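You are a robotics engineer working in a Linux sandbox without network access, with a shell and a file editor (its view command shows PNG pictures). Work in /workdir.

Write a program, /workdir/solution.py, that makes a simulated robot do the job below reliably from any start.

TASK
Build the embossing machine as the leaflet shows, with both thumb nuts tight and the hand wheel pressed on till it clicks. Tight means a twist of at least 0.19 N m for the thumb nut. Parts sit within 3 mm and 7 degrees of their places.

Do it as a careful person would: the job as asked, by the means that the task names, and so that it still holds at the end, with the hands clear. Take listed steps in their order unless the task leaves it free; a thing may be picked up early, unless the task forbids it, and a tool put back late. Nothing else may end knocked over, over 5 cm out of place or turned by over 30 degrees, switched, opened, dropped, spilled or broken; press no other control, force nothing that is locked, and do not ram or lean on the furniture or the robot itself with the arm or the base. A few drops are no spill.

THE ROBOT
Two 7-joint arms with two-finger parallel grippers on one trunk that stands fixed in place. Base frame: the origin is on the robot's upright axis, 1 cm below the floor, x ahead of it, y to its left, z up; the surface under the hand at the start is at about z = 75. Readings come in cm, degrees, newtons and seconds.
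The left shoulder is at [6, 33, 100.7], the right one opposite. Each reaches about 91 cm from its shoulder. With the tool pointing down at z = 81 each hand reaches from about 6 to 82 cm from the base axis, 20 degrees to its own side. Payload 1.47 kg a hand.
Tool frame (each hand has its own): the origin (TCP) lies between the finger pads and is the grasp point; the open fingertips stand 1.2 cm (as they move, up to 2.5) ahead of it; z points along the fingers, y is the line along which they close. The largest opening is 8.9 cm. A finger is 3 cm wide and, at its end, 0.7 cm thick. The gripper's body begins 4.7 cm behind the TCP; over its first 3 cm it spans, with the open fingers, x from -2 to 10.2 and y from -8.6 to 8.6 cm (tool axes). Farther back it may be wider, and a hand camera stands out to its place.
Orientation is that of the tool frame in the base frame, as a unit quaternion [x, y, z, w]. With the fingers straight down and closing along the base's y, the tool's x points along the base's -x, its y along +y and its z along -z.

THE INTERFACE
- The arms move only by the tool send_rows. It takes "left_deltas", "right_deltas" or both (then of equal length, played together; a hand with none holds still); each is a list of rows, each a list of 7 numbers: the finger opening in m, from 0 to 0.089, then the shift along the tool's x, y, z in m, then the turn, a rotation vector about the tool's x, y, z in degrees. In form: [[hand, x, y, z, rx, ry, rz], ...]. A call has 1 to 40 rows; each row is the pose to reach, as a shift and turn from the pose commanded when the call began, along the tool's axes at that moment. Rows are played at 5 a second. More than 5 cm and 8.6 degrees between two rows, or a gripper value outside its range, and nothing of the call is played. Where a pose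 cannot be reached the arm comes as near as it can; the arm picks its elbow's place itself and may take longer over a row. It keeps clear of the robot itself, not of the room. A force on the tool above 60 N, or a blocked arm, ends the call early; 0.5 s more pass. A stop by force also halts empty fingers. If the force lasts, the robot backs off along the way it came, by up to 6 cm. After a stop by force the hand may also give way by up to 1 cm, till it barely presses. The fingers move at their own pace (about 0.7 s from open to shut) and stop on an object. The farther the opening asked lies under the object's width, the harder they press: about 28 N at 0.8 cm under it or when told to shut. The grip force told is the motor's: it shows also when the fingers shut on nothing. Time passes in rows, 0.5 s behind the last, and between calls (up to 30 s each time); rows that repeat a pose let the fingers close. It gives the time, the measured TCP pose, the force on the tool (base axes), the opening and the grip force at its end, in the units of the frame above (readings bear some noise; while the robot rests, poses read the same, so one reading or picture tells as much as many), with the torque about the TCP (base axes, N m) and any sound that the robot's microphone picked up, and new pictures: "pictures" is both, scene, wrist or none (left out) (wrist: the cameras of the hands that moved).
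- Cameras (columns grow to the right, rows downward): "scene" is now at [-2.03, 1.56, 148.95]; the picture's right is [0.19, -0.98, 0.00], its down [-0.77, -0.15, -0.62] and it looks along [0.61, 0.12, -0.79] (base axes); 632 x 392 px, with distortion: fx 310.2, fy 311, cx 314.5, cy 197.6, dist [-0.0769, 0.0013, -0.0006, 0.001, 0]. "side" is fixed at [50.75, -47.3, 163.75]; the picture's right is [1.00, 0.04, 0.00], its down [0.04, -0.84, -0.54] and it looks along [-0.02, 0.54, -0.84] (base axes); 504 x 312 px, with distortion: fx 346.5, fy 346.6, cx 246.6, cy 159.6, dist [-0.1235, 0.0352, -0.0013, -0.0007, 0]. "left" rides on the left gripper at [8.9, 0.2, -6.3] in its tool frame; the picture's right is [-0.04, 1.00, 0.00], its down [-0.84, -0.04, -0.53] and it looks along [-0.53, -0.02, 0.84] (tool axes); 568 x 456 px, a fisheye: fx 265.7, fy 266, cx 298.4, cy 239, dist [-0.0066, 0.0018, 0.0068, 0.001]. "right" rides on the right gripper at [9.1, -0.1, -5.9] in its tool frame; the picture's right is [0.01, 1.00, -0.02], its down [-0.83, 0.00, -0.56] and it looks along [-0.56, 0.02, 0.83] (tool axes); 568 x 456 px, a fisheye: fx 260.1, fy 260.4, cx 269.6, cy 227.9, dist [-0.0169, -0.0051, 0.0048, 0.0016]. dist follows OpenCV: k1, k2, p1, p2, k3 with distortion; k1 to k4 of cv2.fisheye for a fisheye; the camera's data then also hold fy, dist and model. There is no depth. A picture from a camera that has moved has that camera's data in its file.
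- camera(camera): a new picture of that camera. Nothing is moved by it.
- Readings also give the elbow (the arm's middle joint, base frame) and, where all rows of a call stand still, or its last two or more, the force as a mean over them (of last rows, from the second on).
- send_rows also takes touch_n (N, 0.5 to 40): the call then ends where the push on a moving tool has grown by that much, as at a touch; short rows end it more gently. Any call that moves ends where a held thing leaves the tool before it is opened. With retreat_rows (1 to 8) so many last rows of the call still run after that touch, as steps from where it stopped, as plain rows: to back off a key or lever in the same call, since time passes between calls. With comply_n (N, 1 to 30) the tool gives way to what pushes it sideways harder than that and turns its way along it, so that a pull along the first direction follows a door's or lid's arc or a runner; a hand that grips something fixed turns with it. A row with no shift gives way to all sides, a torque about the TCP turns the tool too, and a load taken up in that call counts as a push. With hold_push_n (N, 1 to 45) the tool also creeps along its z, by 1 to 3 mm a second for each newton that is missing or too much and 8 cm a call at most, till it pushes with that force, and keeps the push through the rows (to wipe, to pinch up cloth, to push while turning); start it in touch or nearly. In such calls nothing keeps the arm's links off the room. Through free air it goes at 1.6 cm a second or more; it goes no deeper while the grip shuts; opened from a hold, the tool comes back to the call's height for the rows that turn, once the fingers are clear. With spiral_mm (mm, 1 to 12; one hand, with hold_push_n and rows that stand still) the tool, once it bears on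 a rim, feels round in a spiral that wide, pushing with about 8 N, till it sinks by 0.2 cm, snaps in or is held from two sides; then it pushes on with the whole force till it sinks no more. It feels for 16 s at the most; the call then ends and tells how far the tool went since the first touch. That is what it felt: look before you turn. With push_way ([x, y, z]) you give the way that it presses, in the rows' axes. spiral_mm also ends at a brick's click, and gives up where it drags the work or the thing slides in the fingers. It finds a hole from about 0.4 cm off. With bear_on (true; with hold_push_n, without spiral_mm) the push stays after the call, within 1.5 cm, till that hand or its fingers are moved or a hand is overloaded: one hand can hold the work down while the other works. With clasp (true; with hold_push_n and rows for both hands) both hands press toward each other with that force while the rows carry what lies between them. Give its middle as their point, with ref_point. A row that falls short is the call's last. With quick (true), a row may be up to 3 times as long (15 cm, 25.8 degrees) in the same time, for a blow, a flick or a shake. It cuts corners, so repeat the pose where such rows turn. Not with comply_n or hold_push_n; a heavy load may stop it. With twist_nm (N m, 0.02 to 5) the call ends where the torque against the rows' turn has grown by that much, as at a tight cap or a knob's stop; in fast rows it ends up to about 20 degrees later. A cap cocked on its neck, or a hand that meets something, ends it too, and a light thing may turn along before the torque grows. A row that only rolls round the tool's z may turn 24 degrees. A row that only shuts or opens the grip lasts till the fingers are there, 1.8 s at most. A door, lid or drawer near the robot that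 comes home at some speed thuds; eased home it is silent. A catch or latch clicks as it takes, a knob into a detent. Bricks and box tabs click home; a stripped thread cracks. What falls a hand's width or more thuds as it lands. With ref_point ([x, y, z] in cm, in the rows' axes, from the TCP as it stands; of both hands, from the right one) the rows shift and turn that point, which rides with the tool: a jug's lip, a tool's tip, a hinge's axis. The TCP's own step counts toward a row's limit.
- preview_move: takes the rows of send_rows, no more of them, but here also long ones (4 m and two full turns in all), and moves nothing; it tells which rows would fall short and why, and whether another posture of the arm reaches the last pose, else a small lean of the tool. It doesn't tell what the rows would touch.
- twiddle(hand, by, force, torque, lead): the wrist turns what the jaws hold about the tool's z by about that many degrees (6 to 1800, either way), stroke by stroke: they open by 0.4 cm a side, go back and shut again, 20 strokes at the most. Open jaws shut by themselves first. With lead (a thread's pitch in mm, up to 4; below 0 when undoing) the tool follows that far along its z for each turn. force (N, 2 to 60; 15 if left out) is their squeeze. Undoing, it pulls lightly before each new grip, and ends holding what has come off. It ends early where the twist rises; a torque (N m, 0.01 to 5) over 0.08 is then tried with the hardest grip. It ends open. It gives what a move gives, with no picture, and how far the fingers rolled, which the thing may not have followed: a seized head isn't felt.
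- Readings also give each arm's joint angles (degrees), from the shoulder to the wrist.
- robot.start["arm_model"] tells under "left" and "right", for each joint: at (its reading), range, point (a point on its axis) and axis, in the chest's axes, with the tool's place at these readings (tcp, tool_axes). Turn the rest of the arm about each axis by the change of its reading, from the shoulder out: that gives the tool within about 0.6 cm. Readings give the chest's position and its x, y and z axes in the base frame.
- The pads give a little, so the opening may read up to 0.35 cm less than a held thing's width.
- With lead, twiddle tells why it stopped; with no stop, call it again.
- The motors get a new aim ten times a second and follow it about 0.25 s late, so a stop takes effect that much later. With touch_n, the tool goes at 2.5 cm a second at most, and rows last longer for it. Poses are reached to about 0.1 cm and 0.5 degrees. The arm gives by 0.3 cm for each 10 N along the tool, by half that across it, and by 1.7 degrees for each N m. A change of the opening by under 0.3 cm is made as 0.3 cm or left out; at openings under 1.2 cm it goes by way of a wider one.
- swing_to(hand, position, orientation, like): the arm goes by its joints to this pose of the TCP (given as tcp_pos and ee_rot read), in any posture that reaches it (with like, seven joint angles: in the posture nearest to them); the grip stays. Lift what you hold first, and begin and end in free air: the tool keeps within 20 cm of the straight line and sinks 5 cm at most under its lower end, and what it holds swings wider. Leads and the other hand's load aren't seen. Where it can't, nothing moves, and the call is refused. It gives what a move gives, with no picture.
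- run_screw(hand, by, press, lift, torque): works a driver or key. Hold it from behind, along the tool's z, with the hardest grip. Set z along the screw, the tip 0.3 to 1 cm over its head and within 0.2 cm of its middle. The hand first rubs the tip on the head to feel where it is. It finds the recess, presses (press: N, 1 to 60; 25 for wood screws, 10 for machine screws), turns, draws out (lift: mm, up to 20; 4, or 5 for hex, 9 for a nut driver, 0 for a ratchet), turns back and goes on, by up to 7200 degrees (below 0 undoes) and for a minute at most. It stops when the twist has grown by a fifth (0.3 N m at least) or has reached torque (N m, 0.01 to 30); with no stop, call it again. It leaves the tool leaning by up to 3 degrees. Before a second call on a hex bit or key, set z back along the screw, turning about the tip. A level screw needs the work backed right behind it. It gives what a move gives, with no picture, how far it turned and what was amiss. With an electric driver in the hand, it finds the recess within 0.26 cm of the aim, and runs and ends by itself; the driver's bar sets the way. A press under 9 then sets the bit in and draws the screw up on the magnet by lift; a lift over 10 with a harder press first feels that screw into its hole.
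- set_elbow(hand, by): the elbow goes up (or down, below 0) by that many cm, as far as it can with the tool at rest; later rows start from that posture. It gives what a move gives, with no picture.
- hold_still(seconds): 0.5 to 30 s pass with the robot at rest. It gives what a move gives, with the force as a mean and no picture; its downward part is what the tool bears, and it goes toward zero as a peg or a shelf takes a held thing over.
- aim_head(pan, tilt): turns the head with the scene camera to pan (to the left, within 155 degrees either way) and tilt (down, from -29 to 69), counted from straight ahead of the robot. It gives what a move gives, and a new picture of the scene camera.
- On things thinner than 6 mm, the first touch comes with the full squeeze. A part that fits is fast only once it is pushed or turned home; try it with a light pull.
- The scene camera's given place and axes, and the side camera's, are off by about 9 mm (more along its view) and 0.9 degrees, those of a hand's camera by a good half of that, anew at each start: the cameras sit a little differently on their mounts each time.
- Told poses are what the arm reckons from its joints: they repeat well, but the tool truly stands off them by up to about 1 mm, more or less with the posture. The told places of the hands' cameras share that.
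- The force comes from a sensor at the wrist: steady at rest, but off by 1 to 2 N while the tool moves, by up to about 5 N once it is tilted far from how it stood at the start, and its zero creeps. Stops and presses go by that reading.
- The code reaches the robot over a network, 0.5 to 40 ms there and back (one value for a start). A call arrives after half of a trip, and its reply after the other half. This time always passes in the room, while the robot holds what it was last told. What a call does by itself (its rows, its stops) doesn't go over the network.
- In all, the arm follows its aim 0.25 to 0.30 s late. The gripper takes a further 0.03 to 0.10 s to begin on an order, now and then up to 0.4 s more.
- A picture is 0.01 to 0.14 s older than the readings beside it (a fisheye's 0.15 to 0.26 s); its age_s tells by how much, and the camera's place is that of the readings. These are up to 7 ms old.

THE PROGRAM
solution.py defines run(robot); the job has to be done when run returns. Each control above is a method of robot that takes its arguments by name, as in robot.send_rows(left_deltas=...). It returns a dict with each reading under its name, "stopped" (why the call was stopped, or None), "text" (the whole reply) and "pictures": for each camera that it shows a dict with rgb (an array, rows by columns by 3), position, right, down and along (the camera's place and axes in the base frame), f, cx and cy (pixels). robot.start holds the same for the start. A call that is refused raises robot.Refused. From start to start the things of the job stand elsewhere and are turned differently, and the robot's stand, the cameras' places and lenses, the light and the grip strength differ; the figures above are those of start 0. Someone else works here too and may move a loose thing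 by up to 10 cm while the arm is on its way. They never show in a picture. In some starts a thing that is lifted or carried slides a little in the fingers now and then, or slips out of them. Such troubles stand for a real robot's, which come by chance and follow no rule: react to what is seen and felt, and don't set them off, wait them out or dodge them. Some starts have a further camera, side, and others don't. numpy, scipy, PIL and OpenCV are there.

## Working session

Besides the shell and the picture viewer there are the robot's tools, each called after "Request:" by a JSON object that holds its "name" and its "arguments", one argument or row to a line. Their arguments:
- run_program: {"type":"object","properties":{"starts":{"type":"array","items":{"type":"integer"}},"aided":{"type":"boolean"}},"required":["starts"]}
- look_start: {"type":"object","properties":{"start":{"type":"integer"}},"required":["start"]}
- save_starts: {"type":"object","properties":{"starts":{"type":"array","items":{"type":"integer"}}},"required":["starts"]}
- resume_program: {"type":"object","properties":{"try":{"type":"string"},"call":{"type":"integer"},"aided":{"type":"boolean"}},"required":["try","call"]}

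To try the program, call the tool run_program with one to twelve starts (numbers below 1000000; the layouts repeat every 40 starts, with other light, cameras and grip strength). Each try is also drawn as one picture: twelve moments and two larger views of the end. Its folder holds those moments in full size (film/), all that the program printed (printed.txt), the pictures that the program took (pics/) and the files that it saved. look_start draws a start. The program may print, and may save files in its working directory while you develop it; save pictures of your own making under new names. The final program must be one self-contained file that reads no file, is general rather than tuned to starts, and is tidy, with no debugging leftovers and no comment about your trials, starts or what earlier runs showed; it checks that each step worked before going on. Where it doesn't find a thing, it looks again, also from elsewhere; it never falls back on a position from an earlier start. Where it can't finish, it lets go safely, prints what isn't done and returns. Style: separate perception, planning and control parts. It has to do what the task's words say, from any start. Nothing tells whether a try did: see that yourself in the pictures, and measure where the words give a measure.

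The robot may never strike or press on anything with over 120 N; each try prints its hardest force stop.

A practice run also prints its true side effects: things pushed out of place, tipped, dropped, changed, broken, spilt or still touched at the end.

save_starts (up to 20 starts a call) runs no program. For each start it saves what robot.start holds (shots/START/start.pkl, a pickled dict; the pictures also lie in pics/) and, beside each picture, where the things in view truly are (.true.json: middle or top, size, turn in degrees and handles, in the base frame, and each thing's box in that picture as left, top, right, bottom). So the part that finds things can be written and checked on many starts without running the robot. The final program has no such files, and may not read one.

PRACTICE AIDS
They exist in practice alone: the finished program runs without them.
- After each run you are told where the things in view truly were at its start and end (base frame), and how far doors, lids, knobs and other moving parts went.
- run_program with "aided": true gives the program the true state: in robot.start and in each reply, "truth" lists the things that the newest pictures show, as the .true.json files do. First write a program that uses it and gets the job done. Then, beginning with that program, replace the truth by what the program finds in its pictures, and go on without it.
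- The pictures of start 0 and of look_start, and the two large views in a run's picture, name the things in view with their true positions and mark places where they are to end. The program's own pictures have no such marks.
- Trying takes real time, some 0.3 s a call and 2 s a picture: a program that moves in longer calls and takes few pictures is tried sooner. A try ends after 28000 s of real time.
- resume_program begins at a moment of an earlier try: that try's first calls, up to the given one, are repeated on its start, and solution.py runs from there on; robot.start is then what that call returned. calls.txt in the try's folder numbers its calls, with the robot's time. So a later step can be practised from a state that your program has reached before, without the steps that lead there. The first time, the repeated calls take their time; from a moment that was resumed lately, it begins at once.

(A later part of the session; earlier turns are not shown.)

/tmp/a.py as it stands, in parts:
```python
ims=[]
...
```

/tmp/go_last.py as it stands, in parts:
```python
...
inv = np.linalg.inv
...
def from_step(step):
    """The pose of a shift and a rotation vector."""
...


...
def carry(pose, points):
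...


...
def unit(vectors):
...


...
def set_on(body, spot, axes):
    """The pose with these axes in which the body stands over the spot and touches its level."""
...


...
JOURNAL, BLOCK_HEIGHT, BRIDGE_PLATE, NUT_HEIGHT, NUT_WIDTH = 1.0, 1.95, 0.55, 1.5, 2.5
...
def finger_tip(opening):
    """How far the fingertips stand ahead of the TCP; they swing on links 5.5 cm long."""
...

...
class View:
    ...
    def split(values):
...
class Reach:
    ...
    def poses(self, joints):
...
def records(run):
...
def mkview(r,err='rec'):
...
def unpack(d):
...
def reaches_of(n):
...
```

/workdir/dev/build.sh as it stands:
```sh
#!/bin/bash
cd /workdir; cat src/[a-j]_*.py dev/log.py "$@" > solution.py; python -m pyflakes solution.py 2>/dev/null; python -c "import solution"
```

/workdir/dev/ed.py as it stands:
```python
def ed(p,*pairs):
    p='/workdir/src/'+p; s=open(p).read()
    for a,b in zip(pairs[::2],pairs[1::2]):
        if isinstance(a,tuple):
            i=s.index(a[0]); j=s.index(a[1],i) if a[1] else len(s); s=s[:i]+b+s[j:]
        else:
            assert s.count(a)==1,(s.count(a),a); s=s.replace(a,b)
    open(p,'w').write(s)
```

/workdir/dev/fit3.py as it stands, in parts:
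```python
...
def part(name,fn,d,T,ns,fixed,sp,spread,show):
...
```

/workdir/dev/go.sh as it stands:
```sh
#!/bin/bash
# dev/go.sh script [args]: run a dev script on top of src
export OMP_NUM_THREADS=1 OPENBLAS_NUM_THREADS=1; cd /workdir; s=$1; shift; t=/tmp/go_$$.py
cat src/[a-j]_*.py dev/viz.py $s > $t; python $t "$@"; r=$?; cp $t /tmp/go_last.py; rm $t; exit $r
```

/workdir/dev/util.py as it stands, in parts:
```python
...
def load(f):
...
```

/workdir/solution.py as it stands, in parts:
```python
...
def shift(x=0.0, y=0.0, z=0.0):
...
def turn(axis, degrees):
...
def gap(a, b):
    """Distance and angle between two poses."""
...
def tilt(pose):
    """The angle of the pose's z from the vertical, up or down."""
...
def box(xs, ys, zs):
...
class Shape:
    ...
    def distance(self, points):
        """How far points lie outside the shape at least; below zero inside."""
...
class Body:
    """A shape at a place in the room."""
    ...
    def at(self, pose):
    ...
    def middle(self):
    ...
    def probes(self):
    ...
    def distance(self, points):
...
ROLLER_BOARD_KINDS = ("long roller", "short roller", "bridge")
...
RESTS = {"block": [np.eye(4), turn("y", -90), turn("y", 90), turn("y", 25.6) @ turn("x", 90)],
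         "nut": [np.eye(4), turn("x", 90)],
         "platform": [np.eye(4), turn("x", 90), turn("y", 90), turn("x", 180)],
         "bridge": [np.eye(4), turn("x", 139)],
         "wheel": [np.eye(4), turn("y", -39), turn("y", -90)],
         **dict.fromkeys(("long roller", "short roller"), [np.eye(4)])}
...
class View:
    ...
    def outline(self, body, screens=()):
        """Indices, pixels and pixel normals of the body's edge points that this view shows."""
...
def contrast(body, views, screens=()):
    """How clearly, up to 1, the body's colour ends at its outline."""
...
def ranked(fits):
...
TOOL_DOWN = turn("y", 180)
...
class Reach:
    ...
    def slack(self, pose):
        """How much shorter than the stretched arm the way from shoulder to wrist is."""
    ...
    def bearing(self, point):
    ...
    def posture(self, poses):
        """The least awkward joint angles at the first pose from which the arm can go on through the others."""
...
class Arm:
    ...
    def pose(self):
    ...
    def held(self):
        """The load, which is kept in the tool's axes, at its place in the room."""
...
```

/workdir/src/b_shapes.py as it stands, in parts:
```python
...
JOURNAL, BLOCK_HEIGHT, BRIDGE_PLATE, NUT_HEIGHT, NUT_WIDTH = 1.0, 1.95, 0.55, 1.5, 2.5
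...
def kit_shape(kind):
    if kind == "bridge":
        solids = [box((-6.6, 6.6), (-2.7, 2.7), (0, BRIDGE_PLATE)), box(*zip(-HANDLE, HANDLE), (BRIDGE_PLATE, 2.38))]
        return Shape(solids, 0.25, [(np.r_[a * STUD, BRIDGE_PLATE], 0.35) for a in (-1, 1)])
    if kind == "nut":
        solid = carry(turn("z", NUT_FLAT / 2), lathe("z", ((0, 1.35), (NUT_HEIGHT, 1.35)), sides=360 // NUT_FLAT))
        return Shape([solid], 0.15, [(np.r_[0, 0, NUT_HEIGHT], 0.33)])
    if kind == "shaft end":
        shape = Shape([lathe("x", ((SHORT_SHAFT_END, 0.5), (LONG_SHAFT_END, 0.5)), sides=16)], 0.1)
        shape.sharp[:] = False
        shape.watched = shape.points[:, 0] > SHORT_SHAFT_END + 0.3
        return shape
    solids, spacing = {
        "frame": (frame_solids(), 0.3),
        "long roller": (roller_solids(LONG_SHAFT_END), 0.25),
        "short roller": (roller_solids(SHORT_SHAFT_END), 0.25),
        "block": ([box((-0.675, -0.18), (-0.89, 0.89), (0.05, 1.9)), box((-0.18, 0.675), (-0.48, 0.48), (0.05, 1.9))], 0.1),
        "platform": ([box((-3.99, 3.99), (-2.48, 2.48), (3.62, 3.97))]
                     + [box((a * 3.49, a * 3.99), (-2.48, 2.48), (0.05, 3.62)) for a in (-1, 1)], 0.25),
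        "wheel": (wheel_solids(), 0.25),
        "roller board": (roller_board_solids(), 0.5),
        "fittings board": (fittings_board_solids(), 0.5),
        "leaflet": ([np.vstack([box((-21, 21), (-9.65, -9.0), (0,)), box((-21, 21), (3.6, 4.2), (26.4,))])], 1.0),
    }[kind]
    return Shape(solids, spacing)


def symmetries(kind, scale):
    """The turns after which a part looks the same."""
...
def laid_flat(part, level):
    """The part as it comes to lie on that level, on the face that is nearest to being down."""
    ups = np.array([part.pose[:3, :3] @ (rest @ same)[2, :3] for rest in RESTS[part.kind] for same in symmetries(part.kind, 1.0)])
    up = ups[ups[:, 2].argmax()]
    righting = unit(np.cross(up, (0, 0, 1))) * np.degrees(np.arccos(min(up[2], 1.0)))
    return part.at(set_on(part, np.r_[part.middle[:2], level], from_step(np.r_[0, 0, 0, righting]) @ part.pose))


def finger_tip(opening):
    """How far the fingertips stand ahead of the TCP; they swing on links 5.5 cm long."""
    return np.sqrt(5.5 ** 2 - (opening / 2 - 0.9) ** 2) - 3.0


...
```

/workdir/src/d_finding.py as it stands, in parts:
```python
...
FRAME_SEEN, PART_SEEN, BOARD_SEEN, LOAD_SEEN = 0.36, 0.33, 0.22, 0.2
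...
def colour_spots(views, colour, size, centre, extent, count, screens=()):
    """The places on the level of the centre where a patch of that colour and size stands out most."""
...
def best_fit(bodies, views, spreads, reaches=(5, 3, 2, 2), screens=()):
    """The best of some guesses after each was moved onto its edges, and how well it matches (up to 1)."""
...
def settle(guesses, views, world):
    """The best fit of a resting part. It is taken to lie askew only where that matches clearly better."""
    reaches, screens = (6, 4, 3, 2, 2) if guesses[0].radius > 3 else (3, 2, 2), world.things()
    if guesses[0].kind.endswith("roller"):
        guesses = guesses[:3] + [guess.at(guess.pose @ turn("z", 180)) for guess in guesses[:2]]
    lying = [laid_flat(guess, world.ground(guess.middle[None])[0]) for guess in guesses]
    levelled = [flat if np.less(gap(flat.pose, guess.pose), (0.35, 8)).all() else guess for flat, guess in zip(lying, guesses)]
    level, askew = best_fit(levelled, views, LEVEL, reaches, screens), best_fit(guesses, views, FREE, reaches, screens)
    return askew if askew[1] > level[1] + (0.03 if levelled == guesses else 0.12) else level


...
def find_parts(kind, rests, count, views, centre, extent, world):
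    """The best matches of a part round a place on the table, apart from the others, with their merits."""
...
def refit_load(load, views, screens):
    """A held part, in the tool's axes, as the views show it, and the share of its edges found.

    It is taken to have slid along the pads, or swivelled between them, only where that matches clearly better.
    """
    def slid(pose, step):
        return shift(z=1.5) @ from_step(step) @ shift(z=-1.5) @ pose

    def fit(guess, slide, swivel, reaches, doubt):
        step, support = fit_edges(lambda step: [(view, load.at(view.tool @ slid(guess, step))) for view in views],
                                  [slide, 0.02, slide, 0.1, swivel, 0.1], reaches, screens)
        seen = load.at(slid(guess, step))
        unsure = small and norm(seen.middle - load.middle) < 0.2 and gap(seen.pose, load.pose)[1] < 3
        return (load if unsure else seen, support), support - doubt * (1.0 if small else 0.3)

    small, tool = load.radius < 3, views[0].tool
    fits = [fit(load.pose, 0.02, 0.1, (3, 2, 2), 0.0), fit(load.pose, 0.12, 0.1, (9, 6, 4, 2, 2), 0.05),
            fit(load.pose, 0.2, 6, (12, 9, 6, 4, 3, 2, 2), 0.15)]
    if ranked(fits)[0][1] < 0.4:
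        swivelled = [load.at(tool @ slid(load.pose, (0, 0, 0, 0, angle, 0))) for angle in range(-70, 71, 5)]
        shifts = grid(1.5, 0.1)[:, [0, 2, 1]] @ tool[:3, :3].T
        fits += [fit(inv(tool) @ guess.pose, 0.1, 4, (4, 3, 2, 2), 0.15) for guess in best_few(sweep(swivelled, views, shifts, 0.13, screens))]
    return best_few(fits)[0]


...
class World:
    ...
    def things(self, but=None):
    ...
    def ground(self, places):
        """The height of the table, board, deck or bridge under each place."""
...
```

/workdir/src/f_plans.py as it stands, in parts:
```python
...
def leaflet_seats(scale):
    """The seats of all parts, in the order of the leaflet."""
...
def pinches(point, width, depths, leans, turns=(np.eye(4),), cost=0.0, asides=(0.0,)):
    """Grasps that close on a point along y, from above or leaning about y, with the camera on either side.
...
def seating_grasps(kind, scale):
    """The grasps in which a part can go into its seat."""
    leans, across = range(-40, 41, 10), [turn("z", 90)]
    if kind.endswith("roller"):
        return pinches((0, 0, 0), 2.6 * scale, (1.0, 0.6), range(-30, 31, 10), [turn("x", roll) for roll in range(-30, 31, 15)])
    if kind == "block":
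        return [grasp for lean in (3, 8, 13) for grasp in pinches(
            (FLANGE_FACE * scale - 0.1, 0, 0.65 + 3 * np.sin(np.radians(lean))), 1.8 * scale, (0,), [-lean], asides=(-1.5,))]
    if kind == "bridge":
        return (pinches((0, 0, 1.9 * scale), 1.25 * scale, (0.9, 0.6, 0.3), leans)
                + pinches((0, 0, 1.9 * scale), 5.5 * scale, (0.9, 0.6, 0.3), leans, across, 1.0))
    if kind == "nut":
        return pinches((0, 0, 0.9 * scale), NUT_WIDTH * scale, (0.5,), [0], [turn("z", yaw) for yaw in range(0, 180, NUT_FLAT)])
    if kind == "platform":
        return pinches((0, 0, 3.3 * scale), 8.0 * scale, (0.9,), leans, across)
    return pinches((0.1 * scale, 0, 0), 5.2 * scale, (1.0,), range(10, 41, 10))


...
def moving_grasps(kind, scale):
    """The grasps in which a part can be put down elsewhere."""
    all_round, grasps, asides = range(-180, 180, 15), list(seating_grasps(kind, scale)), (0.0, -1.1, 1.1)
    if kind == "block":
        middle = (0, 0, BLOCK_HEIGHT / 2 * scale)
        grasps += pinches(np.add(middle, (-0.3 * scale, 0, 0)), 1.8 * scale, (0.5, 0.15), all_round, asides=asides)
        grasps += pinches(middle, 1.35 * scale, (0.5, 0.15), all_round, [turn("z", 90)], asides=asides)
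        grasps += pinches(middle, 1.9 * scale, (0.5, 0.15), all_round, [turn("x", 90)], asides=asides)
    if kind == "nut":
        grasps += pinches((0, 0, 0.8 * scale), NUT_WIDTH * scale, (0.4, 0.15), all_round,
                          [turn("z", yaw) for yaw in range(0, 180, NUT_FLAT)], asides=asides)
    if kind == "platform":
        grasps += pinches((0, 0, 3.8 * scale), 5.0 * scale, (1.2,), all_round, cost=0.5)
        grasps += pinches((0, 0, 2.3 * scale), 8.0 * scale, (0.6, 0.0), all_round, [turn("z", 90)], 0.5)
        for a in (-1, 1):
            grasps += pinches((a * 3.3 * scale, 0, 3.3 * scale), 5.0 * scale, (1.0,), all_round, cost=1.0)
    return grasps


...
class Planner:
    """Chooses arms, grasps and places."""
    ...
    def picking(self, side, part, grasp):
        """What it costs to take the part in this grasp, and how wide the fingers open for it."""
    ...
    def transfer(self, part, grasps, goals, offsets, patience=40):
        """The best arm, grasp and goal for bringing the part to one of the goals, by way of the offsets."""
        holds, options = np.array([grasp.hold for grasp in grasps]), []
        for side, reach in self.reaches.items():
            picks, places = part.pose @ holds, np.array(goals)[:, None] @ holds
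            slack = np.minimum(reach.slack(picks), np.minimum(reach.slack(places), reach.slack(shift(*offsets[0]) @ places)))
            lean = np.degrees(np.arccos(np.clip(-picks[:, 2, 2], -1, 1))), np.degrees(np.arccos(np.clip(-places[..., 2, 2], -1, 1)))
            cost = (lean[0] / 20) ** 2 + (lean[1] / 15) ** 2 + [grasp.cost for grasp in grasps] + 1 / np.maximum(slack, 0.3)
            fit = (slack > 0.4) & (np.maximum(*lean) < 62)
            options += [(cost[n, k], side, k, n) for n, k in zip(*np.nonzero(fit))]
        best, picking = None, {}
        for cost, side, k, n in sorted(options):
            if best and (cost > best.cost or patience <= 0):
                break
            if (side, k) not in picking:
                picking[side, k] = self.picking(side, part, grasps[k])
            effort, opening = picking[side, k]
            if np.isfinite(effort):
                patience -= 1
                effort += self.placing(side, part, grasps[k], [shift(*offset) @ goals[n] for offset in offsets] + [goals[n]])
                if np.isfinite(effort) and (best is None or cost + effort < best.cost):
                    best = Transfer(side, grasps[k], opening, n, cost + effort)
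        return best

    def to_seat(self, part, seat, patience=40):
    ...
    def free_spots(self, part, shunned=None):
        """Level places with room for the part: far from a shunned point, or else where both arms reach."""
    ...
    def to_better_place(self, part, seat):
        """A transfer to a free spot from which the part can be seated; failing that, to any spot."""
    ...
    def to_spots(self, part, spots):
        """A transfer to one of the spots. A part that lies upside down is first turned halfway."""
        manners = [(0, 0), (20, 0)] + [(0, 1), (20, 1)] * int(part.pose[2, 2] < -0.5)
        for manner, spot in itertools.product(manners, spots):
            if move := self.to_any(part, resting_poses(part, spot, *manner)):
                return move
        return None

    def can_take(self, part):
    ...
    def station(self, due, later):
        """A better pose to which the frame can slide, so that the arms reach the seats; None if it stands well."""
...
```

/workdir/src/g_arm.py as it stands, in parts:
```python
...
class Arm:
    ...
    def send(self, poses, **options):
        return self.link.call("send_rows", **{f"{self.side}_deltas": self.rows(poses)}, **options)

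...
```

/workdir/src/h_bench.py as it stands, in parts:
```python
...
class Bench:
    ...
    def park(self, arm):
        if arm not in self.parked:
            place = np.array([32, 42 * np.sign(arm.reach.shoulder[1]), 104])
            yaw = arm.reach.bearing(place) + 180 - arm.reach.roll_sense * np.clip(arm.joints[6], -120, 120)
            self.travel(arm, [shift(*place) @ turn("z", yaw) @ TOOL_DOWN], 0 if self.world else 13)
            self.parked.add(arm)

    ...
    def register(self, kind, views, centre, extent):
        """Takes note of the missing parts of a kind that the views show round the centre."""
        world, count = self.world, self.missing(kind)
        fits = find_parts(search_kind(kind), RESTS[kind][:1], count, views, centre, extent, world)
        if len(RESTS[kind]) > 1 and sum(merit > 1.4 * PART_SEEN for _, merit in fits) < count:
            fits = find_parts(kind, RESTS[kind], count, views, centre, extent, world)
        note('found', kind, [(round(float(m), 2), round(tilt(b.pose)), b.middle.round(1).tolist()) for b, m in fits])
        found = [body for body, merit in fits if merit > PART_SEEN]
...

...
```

View /workdir/dev/m.png

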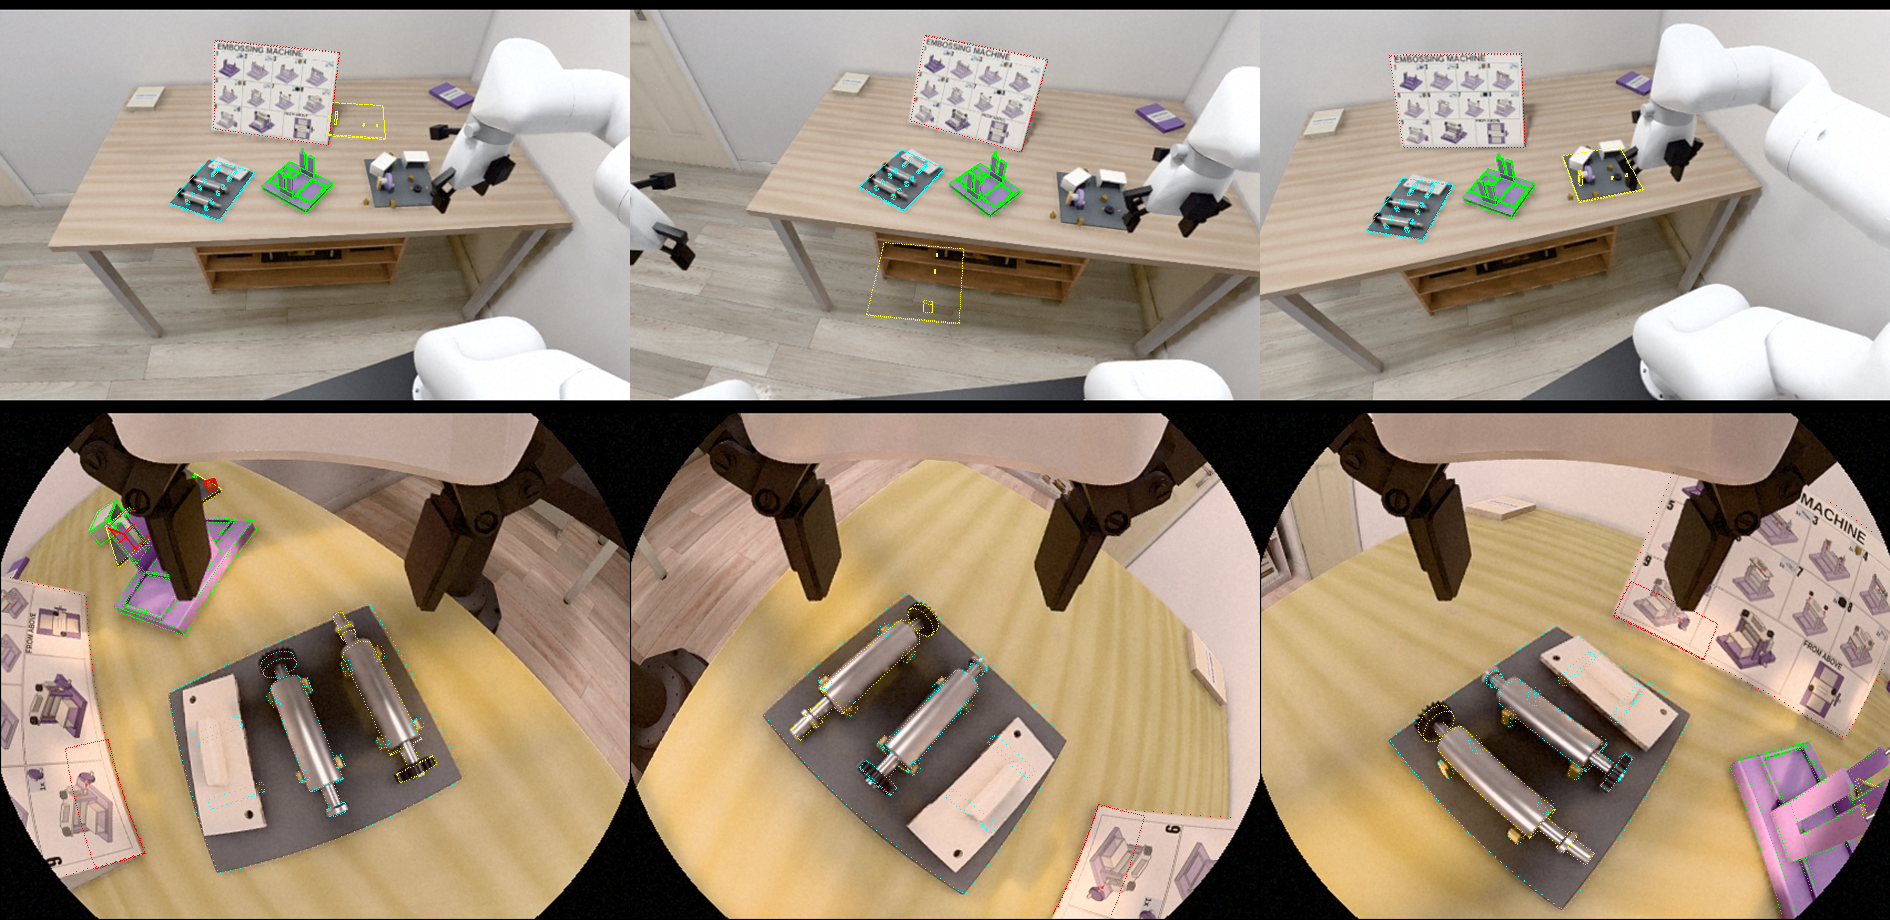

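```bash
cd /workdir && PYTHONPATH=dev python - <<'E'
from ed import ed
ed('d_finding.py','''        seen = load.at(slid(guess, step))
''','''        seen = load.at(slid(guess, step))
        support *= min(1.0, edges_shown(seen) / max(edges_shown(load), 1))
''','''    def fit(guess, slide, swivel, reaches, doubt):''','''    def edges_shown(held):
        return len(views[0].outline(held.at(tool @ held.pose), screens)[0])

    def fit(guess, slide, swivel, reaches, doubt):''','if ranked(fits)[0][1] < 0.4:','if ranked(fits)[0][1] < 0.25:')
E
dev/go.sh /tmp/a.py 43; sed -n '/^SEARCHES/,/^def refit_frame/p' runs/024_start26/solution.py | grep -v '^$'; cat > /tmp/c.py <<'E'
R=records('025_start26'); V=[mkview(R[i]) for i in (11,12,13)]; w=unpack(R[14]['state']); w.loose=[p for p in w.loose if p.kind not in ROLLER_BOARD_KINDS]
c=w.boards[0].pose[:3,3]
print(colour_spots(V,'white',7,c+(0,0,1.9),20,5,w.things()))
for rests in (RESTS['bridge'][:1],RESTS['bridge']):
    for b,m in find_parts('bridge',rests,1,V,c,20,w): print(b.middle,tilt(b.pose),m,[len(v.outline(b,w.things())[0]) for v in V],(w.leaflet.distance(b.probes)<-.1).mean(),w.leaflet.distance(b.probes).min(),b.probes[:,2].min()-w.table)
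b=Body('bridge',shift(85.2,.6,76.1-1.19*w.scale)@turn('z',-127),w.scale); b,m=settle([b],V,w); print(b.middle,m,contrast(b,V,w.things()))
E
dev/go.sh /tmp/c.py
```

```text
0.537047415971756 [-0.04   0.001 -0.112 -0.     3.436  0.   ]
128 0.9473651885986328
128 0.7044140921698676
0.4123953679450473 [0. 0. 0. 0. 0. 0.]
133 0.793644905090332
133 0.793644905090332
SEARCHES = {
    "platform": ((5.5, 3.7), 3.0, 0.35, 9, 180, (0,)),
    "bridge": ((7.0, 1.3), 5.4, 0.45, 6, 180, (0.1, 0.8, 1.5)),
    "wheel": ((4.0, 3.9), 2.1, 0.3, 12, 360, (2.6, 3.25)),
    "block": ((1.7, 1.1), 0.9, 0.15, 18, 360, (0,)),
    "nut": (None, 2.4, 0.2, 15, NUT_FLAT, (0,)),
    "short roller": (None, 3.0, 0.5, 8, 360, (1.5, 2.1)),
}
TIPPED = {
    "block": [shift(z=height) @ over @ shift(z=-BLOCK_HEIGHT / 2) for height, over in
              ((0.675, turn("y", -90)), (0.675, turn("y", 90)), (0.72, turn("y", 25.6) @ turn("x", 90)))],
}
def search_kind(kind):
    """Both rollers are looked for by what they have in common."""
    return "short roller" if kind == "long roller" else kind
def settle(guesses, views, screens):
    """The best fit of a resting part. It is taken to lie askew only where that matches clearly better."""
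    reaches = (6, 4, 3, 2, 2) if guesses[0].radius > 3 else (3, 2, 2)
    if guesses[0].kind.endswith("roller"):
        guesses = guesses[:3] + [guess.at(guess.pose @ turn("z", 180)) for guess in guesses[:2]]
    level, askew = (best_fit(guesses, views, spreads, reaches, screens) for spreads in (LEVEL, FREE))
    return askew if askew[1] > level[1] + (0.03 if guesses[0].radius > 3 else 0.1) else level
def overlap(a, b):
    """Whether two bodies claim the same room."""
    return a.kind == b.kind and norm(a.middle - b.middle) < 0.5 * a.radius or (b.distance(a.probes) < -0.1).mean() > 0.15
def find_parts(kind, count, views, centre, extent, world):
    """The best matches of a part round a place on the table, apart from the others, with their merits."""
    patch, stray, pitch, step, period, heights = SEARCHES[kind]
    scale, others, centre = world.scale, world.things(), np.r_[centre[:2], world.table]
    if patch:
        above = (0, 0, BOARD + patch[1])
        spots = colour_spots(views, COLOURS[kind], patch[0], centre + above, extent, 2 * count + 3, others) - above
    else:
        spots = centre + grid(max(extent - stray, 0), 2 * stray)
    candidates = []
    for spot in spots:
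        shifts, fits = grid(stray, pitch, scale * np.array(heights)), []
        shifts[:, 2] += world.ground(spot + shifts) - world.table
        for rest in [np.eye(4)] + TIPPED.get(kind, []):
            guesses = spun(kind, spot, scale, range(0, period, step), shift(*(scale - 1) * rest[:3, 3]) @ rest)
            fits += sweep(guesses, views, shifts, 1.3 * pitch, others if stray < 1 else ())[:3]
        candidates.append((best_few(fits, 4), ranked(fits)[0][1]))
    found = []
    for body, merit in ranked(settle(guesses, views, others) for guesses in best_few(candidates, 2 * count + 3)):
        rivals = [world.frame, world.leaflet] + world.fitted + world.loose + [other for other, _ in found]
        if world.inside_edge(body.middle) > 0 and not any(overlap(body, other) for other in rivals):
            found.append((body, merit))
    return found
def refit_part(part, views, screens):
    """A part that was seen before, fitted anew near its place, and how well it matches."""
    pitch = 0.15 if part.radius < 3 else 0.25
    return settle([part] + best_few(sweep([part], views, grid(5 * pitch, pitch), 1.3 * pitch, screens)), views, screens)
def refit_frame(world, views, pose):
[[ 96.726 -10.838  75.433]
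 [ 85.526   0.362  75.433]
 [ 60.326  17.162  75.433]
 [ 61.726  24.162  75.433]
 [ 71.526 -15.038  75.433]]
[85.258  0.654 76.123] 0.0 0.4519748413092045 [341, 365, 365] 0.0 8.525828 1.4000954110242816
[99.425 -6.957 74.838] 41.0 0.5543806000560896 [164, 105, 126] 0.028112449799196786 -0.26808262 1.4210854715202004e-14
[85.274  0.669 75.893] 0.5690625178719679 0.8981847462567129
```

```bash
cd /workdir && PYTHONPATH=dev python - <<'E'
from ed import ed
ed('d_finding.py',('    reaches, screens = (6, 4, 3, 2, 2) if guesses[0].radius','    level, askew = best_fit(levelled'),'''    levelled, reaches, screens = guesses, (6, 4, 3, 2, 2), world.things()
    if guesses[0].kind.endswith("roller"):
        levelled = guesses = guesses[:3] + [guess.at(guess.pose @ turn("z", 180)) for guess in guesses[:2]]
    if guesses[0].radius < 3:
        reaches, lying = (3, 2, 2), [laid_flat(guess, world.ground(guess.middle[None])[0]) for guess in guesses]
        levelled = [flat if np.less(gap(flat.pose, guess.pose), (0.35, 8)).all() else guess for flat, guess in zip(lying, guesses)]
''')
ed('b_shapes.py','box((-21, 21), (-9.65, -9.0), (0,))','box((-21, 21), (-9.65, 4.2), (0,))')
ed('h_bench.py','''        if len(RESTS[kind]) > 1 and sum(merit > 1.4 * PART_SEEN for _, merit in fits) < count:''',
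'''        if len(RESTS[kind]) > 1 and sum(merit > PART_SEEN * (1.4 if part.radius < 3 else 1) for part, merit in fits) < count:''')
E
sed -n '/^def settle/,/^def overlap/p' src/d_finding.py; dev/go.sh /tmp/c.py; cat > /tmp/d.py <<'E'
for side,r in reaches_of(0).items():
  for z in (104,108,112,116):
    place=np.array([32,42*np.sign(r.shoulder[1]),z]); print(side,z,[ (lambda q:(q[0].round().tolist(),round(q[1],1)))(r.posture([shift(*place)@turn('z',r.bearing(place)+180-r.roll_sense*j)@TOOL_DOWN])) for j in (0,120)])
from collections import Counter
st=pickle.load(open('runs/025_start14/state_210.pkl','rb')); w=unpack(st); P=Planner(w,reaches_of(14)); seat=leaflet_seats(w.scale)[5]
p=[p for p in w.loose if p.kind=='block'][0]; print(p.pose.round(2),p.middle,w.table,p.probes[:,2].min())
for side in P.reaches:
  for g in moving_grasps('block',p.scale):
    t=p.pose@g.hold
    if -t[2,2]>.47 and P.reaches[side].slack(t)>.4 and np.isfinite(P.picking(side,p,g)[0]): print(side,round(g.width,2),g.cost,'tool z in part',g.hold[:3,2].round(2),'y',g.hold[:3,1].round(2),'tilt',round(tilt(t)))
E
dev/go.sh /tmp/d.py; diff <(sed -n '/^def moving_grasps/,/^def way_out/p;/^def resting_poses/,/^class Planner/p;/def to_spots/,/def can_take/p' runs/024_start14/solution.py) <(sed -n '/^def moving_grasps/,/^def way_out/p;/^def resting_poses/,/^class Planner/p;/def to_spots/,/def can_take/p' src/f_plans.py) | grep '^<'
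```

```text
def settle(guesses, views, world):
    """The best fit of a resting part. It is taken to lie askew only where that matches clearly better."""
    levelled, reaches, screens = guesses, (6, 4, 3, 2, 2), world.things()
    if guesses[0].kind.endswith("roller"):
        levelled = guesses = guesses[:3] + [guess.at(guess.pose @ turn("z", 180)) for guess in guesses[:2]]
    if guesses[0].radius < 3:
        reaches, lying = (3, 2, 2), [laid_flat(guess, world.ground(guess.middle[None])[0]) for guess in guesses]
        levelled = [flat if np.less(gap(flat.pose, guess.pose), (0.35, 8)).all() else guess for flat, guess in zip(lying, guesses)]
    level, askew = best_fit(levelled, views, LEVEL, reaches, screens), best_fit(guesses, views, FREE, reaches, screens)
    return askew if askew[1] > level[1] + (0.03 if levelled == guesses else 0.12) else level


def overlap(a, b):
[[ 96.726 -10.838  75.433]
 [ 85.526   0.362  75.433]
 [ 60.326  17.162  75.433]
 [ 61.726  24.162  75.433]
 [ 71.526 -15.038  75.433]]
[85.279  0.67  75.868] 5.061929010470476 0.5681856738184802 [337, 361, 361] 0.0 8.300988 0.822860034217598
[85.359  0.616 75.652] 1.7572074483174687 0.5500698866924524 [337, 361, 361] 0.0 8.140727 0.8368097348407559
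[85.274  0.669 75.893] 0.5690625178719679 0.8981847462567129
left 104 [([-19.0, -41.0, 0.0, 140.0, 0.0, 81.0, 0.0], np.float64(0.0)), ([-19.0, -41.0, 0.0, 140.0, 0.0, 81.0, 120.0], np.float64(0.0))]
left 108 [([-19.0, -40.0, 0.0, 132.0, 0.0, 87.0, 0.0], np.float64(0.0)), ([-19.0, -40.0, 0.0, 132.0, 0.0, 87.0, 120.0], np.float64(0.0))]
left 112 [([-19.0, -38.0, 0.0, 125.0, 0.0, 93.0, 0.0], np.float64(0.0)), ([-19.0, -38.0, 0.0, 125.0, 0.0, 93.0, 120.0], np.float64(0.0))]
left 116 [([-19.0, -35.0, 0.0, 116.0, 0.0, 99.0, 0.0], np.float64(0.0)), ([-19.0, -35.0, 0.0, 116.0, 0.0, 99.0, 120.0], np.float64(0.0))]
right 104 [([-19.0, -41.0, 0.0, 140.0, -0.0, 81.0, 0.0], np.float64(0.0)), ([-19.0, -41.0, 0.0, 140.0, -0.0, 81.0, 120.0], np.float64(0.0))]
right 108 [([-19.0, -40.0, 0.0, 133.0, -0.0, 87.0, 0.0], np.float64(0.0)), ([-19.0, -40.0, 0.0, 133.0, -0.0, 87.0, 120.0], np.float64(0.0))]
right 112 [([-19.0, -38.0, 0.0, 125.0, -0.0, 93.0, 0.0], np.float64(0.0)), ([-19.0, -38.0, 0.0, 125.0, -0.0, 93.0, 120.0], np.float64(0.0))]
right 116 [([-19.0, -35.0, 0.0, 116.0, -0.0, 99.0, 0.0], np.float64(0.0)), ([-19.0, -35.0, 0.0, 116.0, -0.0, 99.0, 120.0], np.float64(0.0))]
[[-0.02  0.86  0.51 54.96]
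 [ 0.05  0.51 -0.86  4.1 ]
 [-1.    0.01 -0.06 74.98]
 [ 0.    0.    0.    1.  ]] [55.437  3.297 74.93 ] 74.40394364411979 74.22654572571004
left 1.74 0.55 tool z in part [0.97 0.   0.26] y [ 0. -1. -0.] tilt 12
left 1.74 0.7 tool z in part [0.97 0.   0.26] y [ 0. -1. -0.] tilt 12
left 1.74 1.25 tool z in part [0.97 0.   0.26] y [ 0. -1. -0.] tilt 12
left 1.74 0.0 tool z in part [ 1.  0. -0.] y [-0. -1. -0.] tilt 3
left 1.74 0.55 tool z in part [ 1.  0. -0.] y [-0. -1. -0.] tilt 3
left 1.74 0.7 tool z in part [ 1.  0. -0.] y [-0. -1. -0.] tilt 3
left 1.74 1.25 tool z in part [ 1.  0. -0.] y [-0. -1. -0.] tilt 3
left 1.74 0.55 tool z in part [ 0.97  0.   -0.26] y [0. 1. 0.] tilt 18
left 1.74 0.7 tool z in part [ 0.97  0.   -0.26] y [0. 1. 0.] tilt 18
left 1.74 1.25 tool z in part [ 0.97  0.   -0.26] y [0. 1. 0.] tilt 18
left 1.74 0.55 tool z in part [ 0.97  0.   -0.26] y [-0. -1. -0.] tilt 18
left 1.74 0.7 tool z in part [ 0.97  0.   -0.26] y [-0. -1. -0.] tilt 18
left 1.74 1.25 tool z in part [ 0.97  0.   -0.26] y [-0. -1. -0.] tilt 18
right 1.74 0.55 tool z in part [0.97 0.   0.26] y [ 0. -1. -0.] tilt 12
right 1.74 0.7 tool z in part [0.97 0.   0.26] y [ 0. -1. -0.] tilt 12
right 1.74 1.25 tool z in part [0.97 0.   0.26] y [ 0. -1. -0.] tilt 12
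right 1.74 0.0 tool z in part [ 1.  0. -0.] y [-0. -1. -0.] tilt 3
right 1.74 0.55 tool z in part [ 1.  0. -0.] y [-0. -1. -0.] tilt 3
right 1.74 0.7 tool z in part [ 1.  0. -0.] y [-0. -1. -0.] tilt 3
right 1.74 1.25 tool z in part [ 1.  0. -0.] y [-0. -1. -0.] tilt 3
right 1.74 0.55 tool z in part [ 0.97  0.   -0.26] y [0. 1. 0.] tilt 18
right 1.74 0.7 tool z in part [ 0.97  0.   -0.26] y [0. 1. 0.] tilt 18
right 1.74 1.25 tool z in part [ 0.97  0.   -0.26] y [0. 1. 0.] tilt 18
right 1.74 0.55 tool z in part [ 0.97  0.   -0.26] y [-0. -1. -0.] tilt 18
right 1.74 0.7 tool z in part [ 0.97  0.   -0.26] y [-0. -1. -0.] tilt 18
right 1.74 1.25 tool z in part [ 0.97  0.   -0.26] y [-0. -1. -0.] tilt 18
right 1.74 0.55 tool z in part [ 0.87  0.   -0.5 ] y [0. 1. 0.] tilt 33
right 1.74 1.25 tool z in part [ 0.87  0.   -0.5 ] y [0. 1. 0.] tilt 33
right 1.74 0.55 tool z in part [ 0.87  0.   -0.5 ] y [-0. -1. -0.] tilt 33
right 1.74 1.25 tool z in part [ 0.87  0.   -0.5 ] y [-0. -1. -0.] tilt 33
<     all_round, grasps = range(-180, 180, 15), list(seating_grasps(kind, scale))
<         middle = (0, 0, 1.1 * scale)
<         grasps += pinches(middle, 1.8 * scale, (0.5, 0.1, -0.3, -0.6), all_round)
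<         grasps += pinches(middle, 1.35 * scale, (0.5, 0.1, -0.3), all_round, [turn("z", 90)])
<         grasps += pinches((0, 0, 0.75 * scale), NUT_WIDTH * scale, (0.3, 0.0, -0.3, -0.6), all_round,
<                           [turn("z", yaw) for yaw in range(0, 180, NUT_FLAT)])
< def resting_poses(part, spot, slant=0):
<     """Poses in which the part can be let go at the spot; from a slant it falls onto its foot."""
<     foot = turn("y", -WHEEL_REST) if part.kind == "wheel" else np.eye(4)
<     return [set_on(part, spot, turn("z", yaw) @ over @ foot)
<             for yaw in range(0, SEARCHES[search_kind(part.kind)][4], 30) for over in slants]
< 
< 
< def come_to_rest(part):
<     """The pose that a part takes when it is let go as it stands."""
<     if part.kind not in ("block", "nut", "platform", "bridge") or tilt(part.pose) < 5:
<         return part.pose
<     return set_on(part, np.r_[part.middle[:2], part.probes[:, 2].min()], turn("z", heading(part.pose)))
<         for slant, spot in itertools.product((0, 20), spots):
<             if move := self.to_any(part, resting_poses(part, spot, slant)):
```

```bash
cd /workdir && PYTHONPATH=dev python - <<'E'
from ed import ed
ed('f_plans.py',('        middle = (0, 0, BLOCK_HEIGHT / 2 * scale)\n','    if kind == "nut":\n        grasps += pinches((0, 0, 0.8'),'''        for (x, width, yaw), z in itertools.product(((-0.4, 1.8, 0), (0.3, 0.96, 0), (0, 1.35, 90)), (0, -0.5, 0.5)):
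            grasps += pinches(scale * np.array([x, 0, BLOCK_HEIGHT / 2 + z]), width * scale, (0.45, 0.15), all_round,
                              [turn("z", yaw)], 2 * abs(z), asides)
        grasps += pinches((0, 0, BLOCK_HEIGHT / 2 * scale), 1.9 * scale, (0.45, 0.15, -0.15), all_round, [turn("x", 90)], 0, asides)
''',
'''        holds, options = np.array([grasp.hold for grasp in grasps]), []
''','''        holds, ups, options = np.array([grasp.hold for grasp in grasps]), np.array([part.pose] + goals)[:, 2, :3].T, []
        tips = np.array([carry(grasp.hold, [(x, 0, finger_tip(grasp.width)) for x in (-1.5, 1.5)]) for grasp in grasps])
        above_foot = ((tips @ ups).min(1) > part.scale * (part.shape.corners @ ups).min(0)).T
''','fit = (slack > 0.4) & (np.maximum(*lean) < 62)','fit = (slack > 0.4) & (np.maximum(*lean) < 62) & above_foot[0] & above_foot[1:]',
('        """A transfer to one of the spots. A part that lies upside down','        for manner, spot in itertools.product(manners'),
'''        """A transfer to one of the spots. A part that has fallen over and can't be set upright is turned halfway."""
        manners = [(slant, tipped) for tipped in range(1 if part.pose[2, 2] > 0.8 else 3) for slant in (0, 15, 28)]
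''')
E
cat > dev/p3.py <<'E'
# planning for tipped parts at random spots
rng=np.random.default_rng(1); kinds=sys.argv[1].split(',')
for n in sys.argv[2:]:
  for kind in kinds:
    for ri,rest in enumerate(RESTS[kind]+([turn('y',90)] if kind=='wheel' else [])):
        if not ri: continue
        w=unpack(pickle.load(open(f'dev/worlds/{n}.pkl','rb'))); P=Planner(w,reaches_of(int(n))); seats=leaflet_seats(w.scale); t0=time.time()
        g=P.station(seats[:9],seats[9:])
        if g is not None: w.frame=w.frame.at(g)
        for seat in seats:
            p=[p for p in w.loose if p.kind==seat.kind][0]; w.loose.remove(p)
            if seat.kind==kind: break
            w.built[seat.name]=p.at(seat.poses[0])
        spots=P.free_spots(p); p=p.at(set_on(p,spots[rng.integers(len(spots))],turn('z',rng.uniform(0,360))@rest)); w.loose.append(p); s=f'{n} {kind} rest{ri}'
        for k in range(4):
            t=P.to_seat(p,seat)
            if t: break
            r=P.can_take(p) and P.to_better_place(p,seat)
            if not r: s+=' can_take' if P.can_take(p) else ' cannot take'; break
            m,goal=r; w.loose.remove(p); q=laid_flat(p.at(goal),p.at(goal).probes[:,2].min()); w.loose.append(q)
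            s+=f' [w{m.grasp.width:.1f} c{m.grasp.cost:.1f} lean {tilt(p.pose@m.grasp.hold):.0f}>{tilt(goal@m.grasp.hold):.0f} fall {gap(goal,q.pose)[1]:.0f} up {q.pose[2,:3].round(1)}]'; p=q
        print(s,'OK' if t else 'FAIL',f'{time.time()-t0:.0f}s',flush=True)
E
(dev/go.sh dev/p3.py block,nut 2 4 14 > /tmp/o1 2>&1 &  dev/go.sh dev/p3.py platform,bridge,wheel 2 4 > /tmp/o2 2>&1; wait); cat /tmp/o1 /tmp/o2 | cut -c1-250
```

```text
2 block rest1 [w1.0 c1.2 lean 60>15 fall 15 up [0. 0. 1.]] OK 5s
2 block rest2 [w1.8 c1.6 lean 30>60 fall 0 up [0. 0. 1.]] OK 1s
2 block rest3 [w1.9 c1.8 lean 49>15 fall 0 up [-1.  0.  0.]] [w1.8 c1.6 lean 30>60 fall 0 up [ 0.  0. -1.]] [w1.4 c0.0 lean 0>0 fall 0 up [ 0.  0. -1.]] [w1.8 c0.0 lean 0>0 fall 0 up [ 0.  0. -1.]] FAIL 17s
2 nut rest1 [w2.5 c0.5 lean 45>30 fall 15 up [0. 0. 1.]] OK 4s
4 block rest1 [w1.0 c1.6 lean 30>60 fall 0 up [ 0.  0. -1.]] [w1.9 c0.0 lean 0>0 fall 0 up [ 0.  0. -1.]] [w1.9 c0.0 lean 0>0 fall 0 up [ 0.  0. -1.]] [w1.9 c0.0 lean 0>0 fall 0 up [ 0.  0. -1.]] FAIL 3s
4 block rest2 [w1.9 c1.6 lean 30>60 fall 0 up [0. 0. 1.]] OK 1s
4 block rest3 [w2.0 c1.8 lean 49>15 fall 0 up [-1.  0.  0.]] [w1.9 c1.6 lean 30>60 fall 0 up [ 0.  0. -1.]] [w1.4 c0.0 lean 0>0 fall 0 up [ 0.  0. -1.]] [w1.4 c0.0 lean 0>0 fall 0 up [ 0.  0. -1.]] FAIL 13s
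4 nut rest1 [w2.6 c0.5 lean 45>30 fall 15 up [-0.  0.  1.]] OK 3s
14 block rest1 [w0.9 c1.6 lean 60>15 fall 15 up [0. 0. 1.]] [w1.7 c0.0 lean 0>0 fall 0 up [0. 0. 1.]] OK 5s
14 block rest2 [w1.7 c1.2 lean 60>15 fall 15 up [-0.  0. -1.]] [w1.7 c0.0 lean 0>0 fall 0 up [ 0.  0. -1.]] [w1.7 c0.0 lean 0>0 fall 0 up [ 0.  0. -1.]] [w1.7 c0.0 lean 0>0 fall 0 up [ 0.  0. -1.]] FAIL 6s
14 block rest3 [w1.8 c1.8 lean 49>15 fall 0 up [-1.  0.  0.]] [w1.7 c1.6 lean 60>15 fall 15 up [-0.  0. -1.]] [w1.7 c0.0 lean 0>0 fall 0 up [ 0.  0. -1.]] [w1.7 c0.0 lean 0>0 fall 0 up [ 0.  0. -1.]] FAIL 16s
14 nut rest1 [w2.4 c1.1 lean 60>15 fall 15 up [ 0.  0. -1.]] [w2.4 c0.0 lean 0>0 fall 0 up [ 0.  0. -1.]] [w2.4 c0.0 lean 0>0 fall 0 up [ 0.  0. -1.]] [w2.4 c0.0 lean 0>0 fall 0 up [ 0.  0. -1.]] FAIL 5s
2 platform rest1 OK 1s
2 platform rest2 [w5.1 c0.5 lean 15>60 fall 15 up [-0. -0.  1.]] OK 4s
2 platform rest3 [w8.1 c0.5 lean 60>30 fall 0 up [ 0. -1.  0.]] [w8.1 c1.7 lean 30>60 fall 0 up [0. 0. 1.]] OK 6s
2 bridge rest1 cannot take FAIL 0s
2 wheel rest1 OK 1s
2 wheel rest2 cannot take FAIL 1s
2 wheel rest3 cannot take FAIL 0s
4 platform rest1 OK 1s
4 platform rest2 [w5.2 c1.0 lean 45>45 fall 0 up [0. 0. 1.]] OK 1s
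4 platform rest3 [w8.3 c0.5 lean 15>60 fall 15 up [ 0. -1. -0.]] [w8.3 c0.5 lean 30>32 fall 28 up [ 0. -0.  1.]] OK 16s
4 bridge rest1 cannot take FAIL 0s
4 wheel rest1 OK 1s
4 wheel rest2 [w5.4 c0.0 lean 50>1 fall 0 up [0.6 0.  0.8]] OK 1s
4 wheel rest3 cannot take FAIL 0s
```

```bash
cd /workdir && PYTHONPATH=dev python - <<'E'
from ed import ed
ed('b_shapes.py',('    ups = np.array([part.pose[:3, :3] @ (rest @ same)','\n\ndef finger_tip'),'''    poses = [part.pose @ inv(same) for same in symmetries(part.kind, part.scale)]
    pose, up = max(((pose, pose[:3, :3] @ rest[2, :3]) for rest in RESTS[part.kind] for pose in poses), key=lambda way: round(way[1][2], 6))
    righting = unit(np.cross(up, (0, 0, 1))) * np.degrees(np.arccos(min(up[2], 1.0)))
    return part.at(set_on(part, np.r_[part.middle[:2], level], from_step(np.r_[0, 0, 0, righting]) @ pose))
''')
ed('f_plans.py','for slant in (0, 15, 28)]','for slant in (0, 15, 30)]',
'''    if kind == "platform":
        grasps += pinches((0, 0, 3.8''','''    if kind == "bridge":
        for a in (-1, 1):
            grasps += pinches(scale * np.array([0, a * 1.9, BRIDGE_PLATE / 2]), BRIDGE_PLATE * scale, (0.4,), [0], [turn("x", -90 * a)], 1.0)
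    if kind == "platform":
        grasps += pinches((0, 0, 3.8''')
ed('h_bench.py','np.sign(arm.reach.shoulder[1]), 104])','np.sign(arm.reach.shoulder[1]), 112])')
E
(dev/go.sh dev/p3.py block,nut 4 14 > /tmp/o1 2>&1 &  (dev/go.sh dev/p3.py bridge 2 4 6; dev/go.sh dev/p1.py 1 10 11 14 15) > /tmp/o2 2>&1; wait); cat /tmp/o1 /tmp/o2 | cut -c1-250; grep -B8 "TROUBLE the part slipped" runs/025_start15/log.txt | sed -E 's/  */ /g; s/send_rows //; s/ M=\[[^]]*\]//; s/ q=\[[^]]*\]//' | cut -c1-220
```

```text
4 block rest1 [w1.0 c1.6 lean 30>60 fall 0 up [0. 0. 1.]] OK 2s
4 block rest2 [w1.9 c1.6 lean 30>60 fall 180 up [0. 0. 1.]] OK 1s
4 block rest3 [w2.0 c1.8 lean 49>15 fall 0 up [-1.  0.  0.]] [w1.9 c1.6 lean 30>60 fall 180 up [0. 0. 1.]] OK 31s
4 nut rest1 [w2.6 c1.1 lean 60>15 fall 165 up [ 0. -0.  1.]] OK 4s
14 block rest1 [w0.9 c1.2 lean 60>15 fall 180 up [ 0. -0.  1.]] OK 5s
14 block rest2 [w1.7 c1.2 lean 60>15 fall 15 up [-0. -0.  1.]] OK 4s
14 block rest3 [w1.8 c1.2 lean 4>60 fall 0 up [-1.  0. -0.]] [w1.7 c1.2 lean 60>15 fall 15 up [-0.  0.  1.]] OK 24s
14 nut rest1 [w2.4 c1.1 lean 60>15 fall 165 up [ 0. -0.  1.]] OK 3s
2 bridge rest1 [w0.6 c1.0 lean 49>60 fall 30 up [-0.  0.  1.]] OK 1s
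4 bridge rest1 cannot take FAIL 0s
Traceback (most recent call last):
  File "/tmp/go_7153.py", line 2325, in <module>
    w=unpack(pickle.load(open(f'dev/worlds/{n}.pkl','rb'))); P=Planner(w,reaches_of(int(n))); seats=leaflet_seats(w.scale); t0=time.time()
                         ~~~~^^^^^^^^^^^^^^^^^^^^^^^^^^^^
FileNotFoundError: [Errno 2] No such file or directory: 'dev/worlds/6.pkl'
1 F [71.  9.] -118 <-> [61.  5.] -83 [17.8  0. ] m-0.5 l lo L0, bl R3, bl R4, sh L0, bl[r1] L2, bl[r1] L2, br L1, nu R1, nu[plr7][r8] R1, pl[r1] L2, <-> [63.  6.] -83 [0. 0.] m1.7 l pl R1, wh R1, 8s
10 F [72. 10.] -78 <-> [62.  4.] -73 [63.1  0.3] m-1.2 l lo L0, bl R3, bl R3, sh L0, bl[r0] L2, bl[r0] L2, br L0, nu R0, nu[r7] R0, <-> [62. 11.] -133 [6.9 2.2] m-1.3 l pl[r4] L3, <-> [65. 11.] -113 [0.5 0. ] m1.0 l pl R6, <-> [66. 11.] -113 [0. 0.] 
11 F [71.  3.] -101 <-> [62. -2.] -91 [67.1  0. ] m-1.3 r lo L0, bl R2, bl R2, sh L2, bl R4, bl[r1] L3, br L2, nu R0, nu R0, <-> [65.  0.] -141 [11.6  0.8] m-0.7 l pl[r3] R2, <-> [67.  1.] -111 [0. 0.] m1.7 l pl R7, wh R1, 6s
14 F [65. 22.] -52 <-> [53. 14.] -77 [7.2 0.2] m-0.6 l lo L0, bl R3, bl R3, sh L0, bl R3, bl[l21t] L2, br L1, nu R3, nu R3, <-> [56. 15.] -137 [2.9 0. ] m0.9 l pl L1, pl L7, <-> [57. 16.] -137 [0. 0.] m2.1 l wh R3, 13s
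15 F [ 70. -21.] -52 <-> [ 64. -21.] -52 [4.  3.6] m2.1 r lo R4, bl R2, bl R4, sh R4, bl[r2] R2, bl[r1] R2, br R9, nu R1, nu R1, pl R1, pl R2, wh R1, 5s
>> sight bridge 0.85 0.81 [ 0.02 0.06 0. 0. -0. 0.16] true-est [ 0.08 -0.01 0.03] yaw -0.3 tilt 0
#257 t=638.0 right n=12 {} p=[80.62, -3.71, 82.87] F=[0.41, 0.06, -0.3] w=2.56/0.1 
#258 t=None camera right n=0 {'camera': 'right'} view 75 ['taken']
>> sight bridge 0.85 0.89 [ 0.01 -0. -0. -0. 0. -0.07] true-est [ 0.08 -0.02 0.03] yaw -0.2 tilt 0
#259 t=641.5 right n=12 {'touch_n': 4.0} p=[81.8, -2.55, 80.18] F=[0.22, 0.08, -0.02] w=2.56/0.0 
#260 t=643.1 right n=5 {'touch_n': 4.0} p=[81.83, -2.47, 79.83] F=[0.32, 0.05, -0.18] w=2.56/0.1 
#261 t=644.2 right n=2 {} p=[81.83, -2.47, 79.83] F=[0.28, 0.05, -0.2] w=1.32/24.8 
#262 t=645.6 right n=6 {'touch_n': 12.0} p=[81.82, -2.5, 82.31] F=[0.2, 0.0, -0.3] w=0.32/0.0 ['stopped in row 6 (right hand): the held thing left the tool; the commanded pose is now the measured one']
>> TROUBLE the part slipped out of the fingers
```

```bash
cd /workdir && dev/build.sh && python dev/lint.py solution.py | grep -v "unused local"; df -h /workdir | tail -1
```

```text
unused: []
attrs? {'SWIVELS', 'SOLVED'}
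/dev/vda        252G  3.7G   78G   5% /
```

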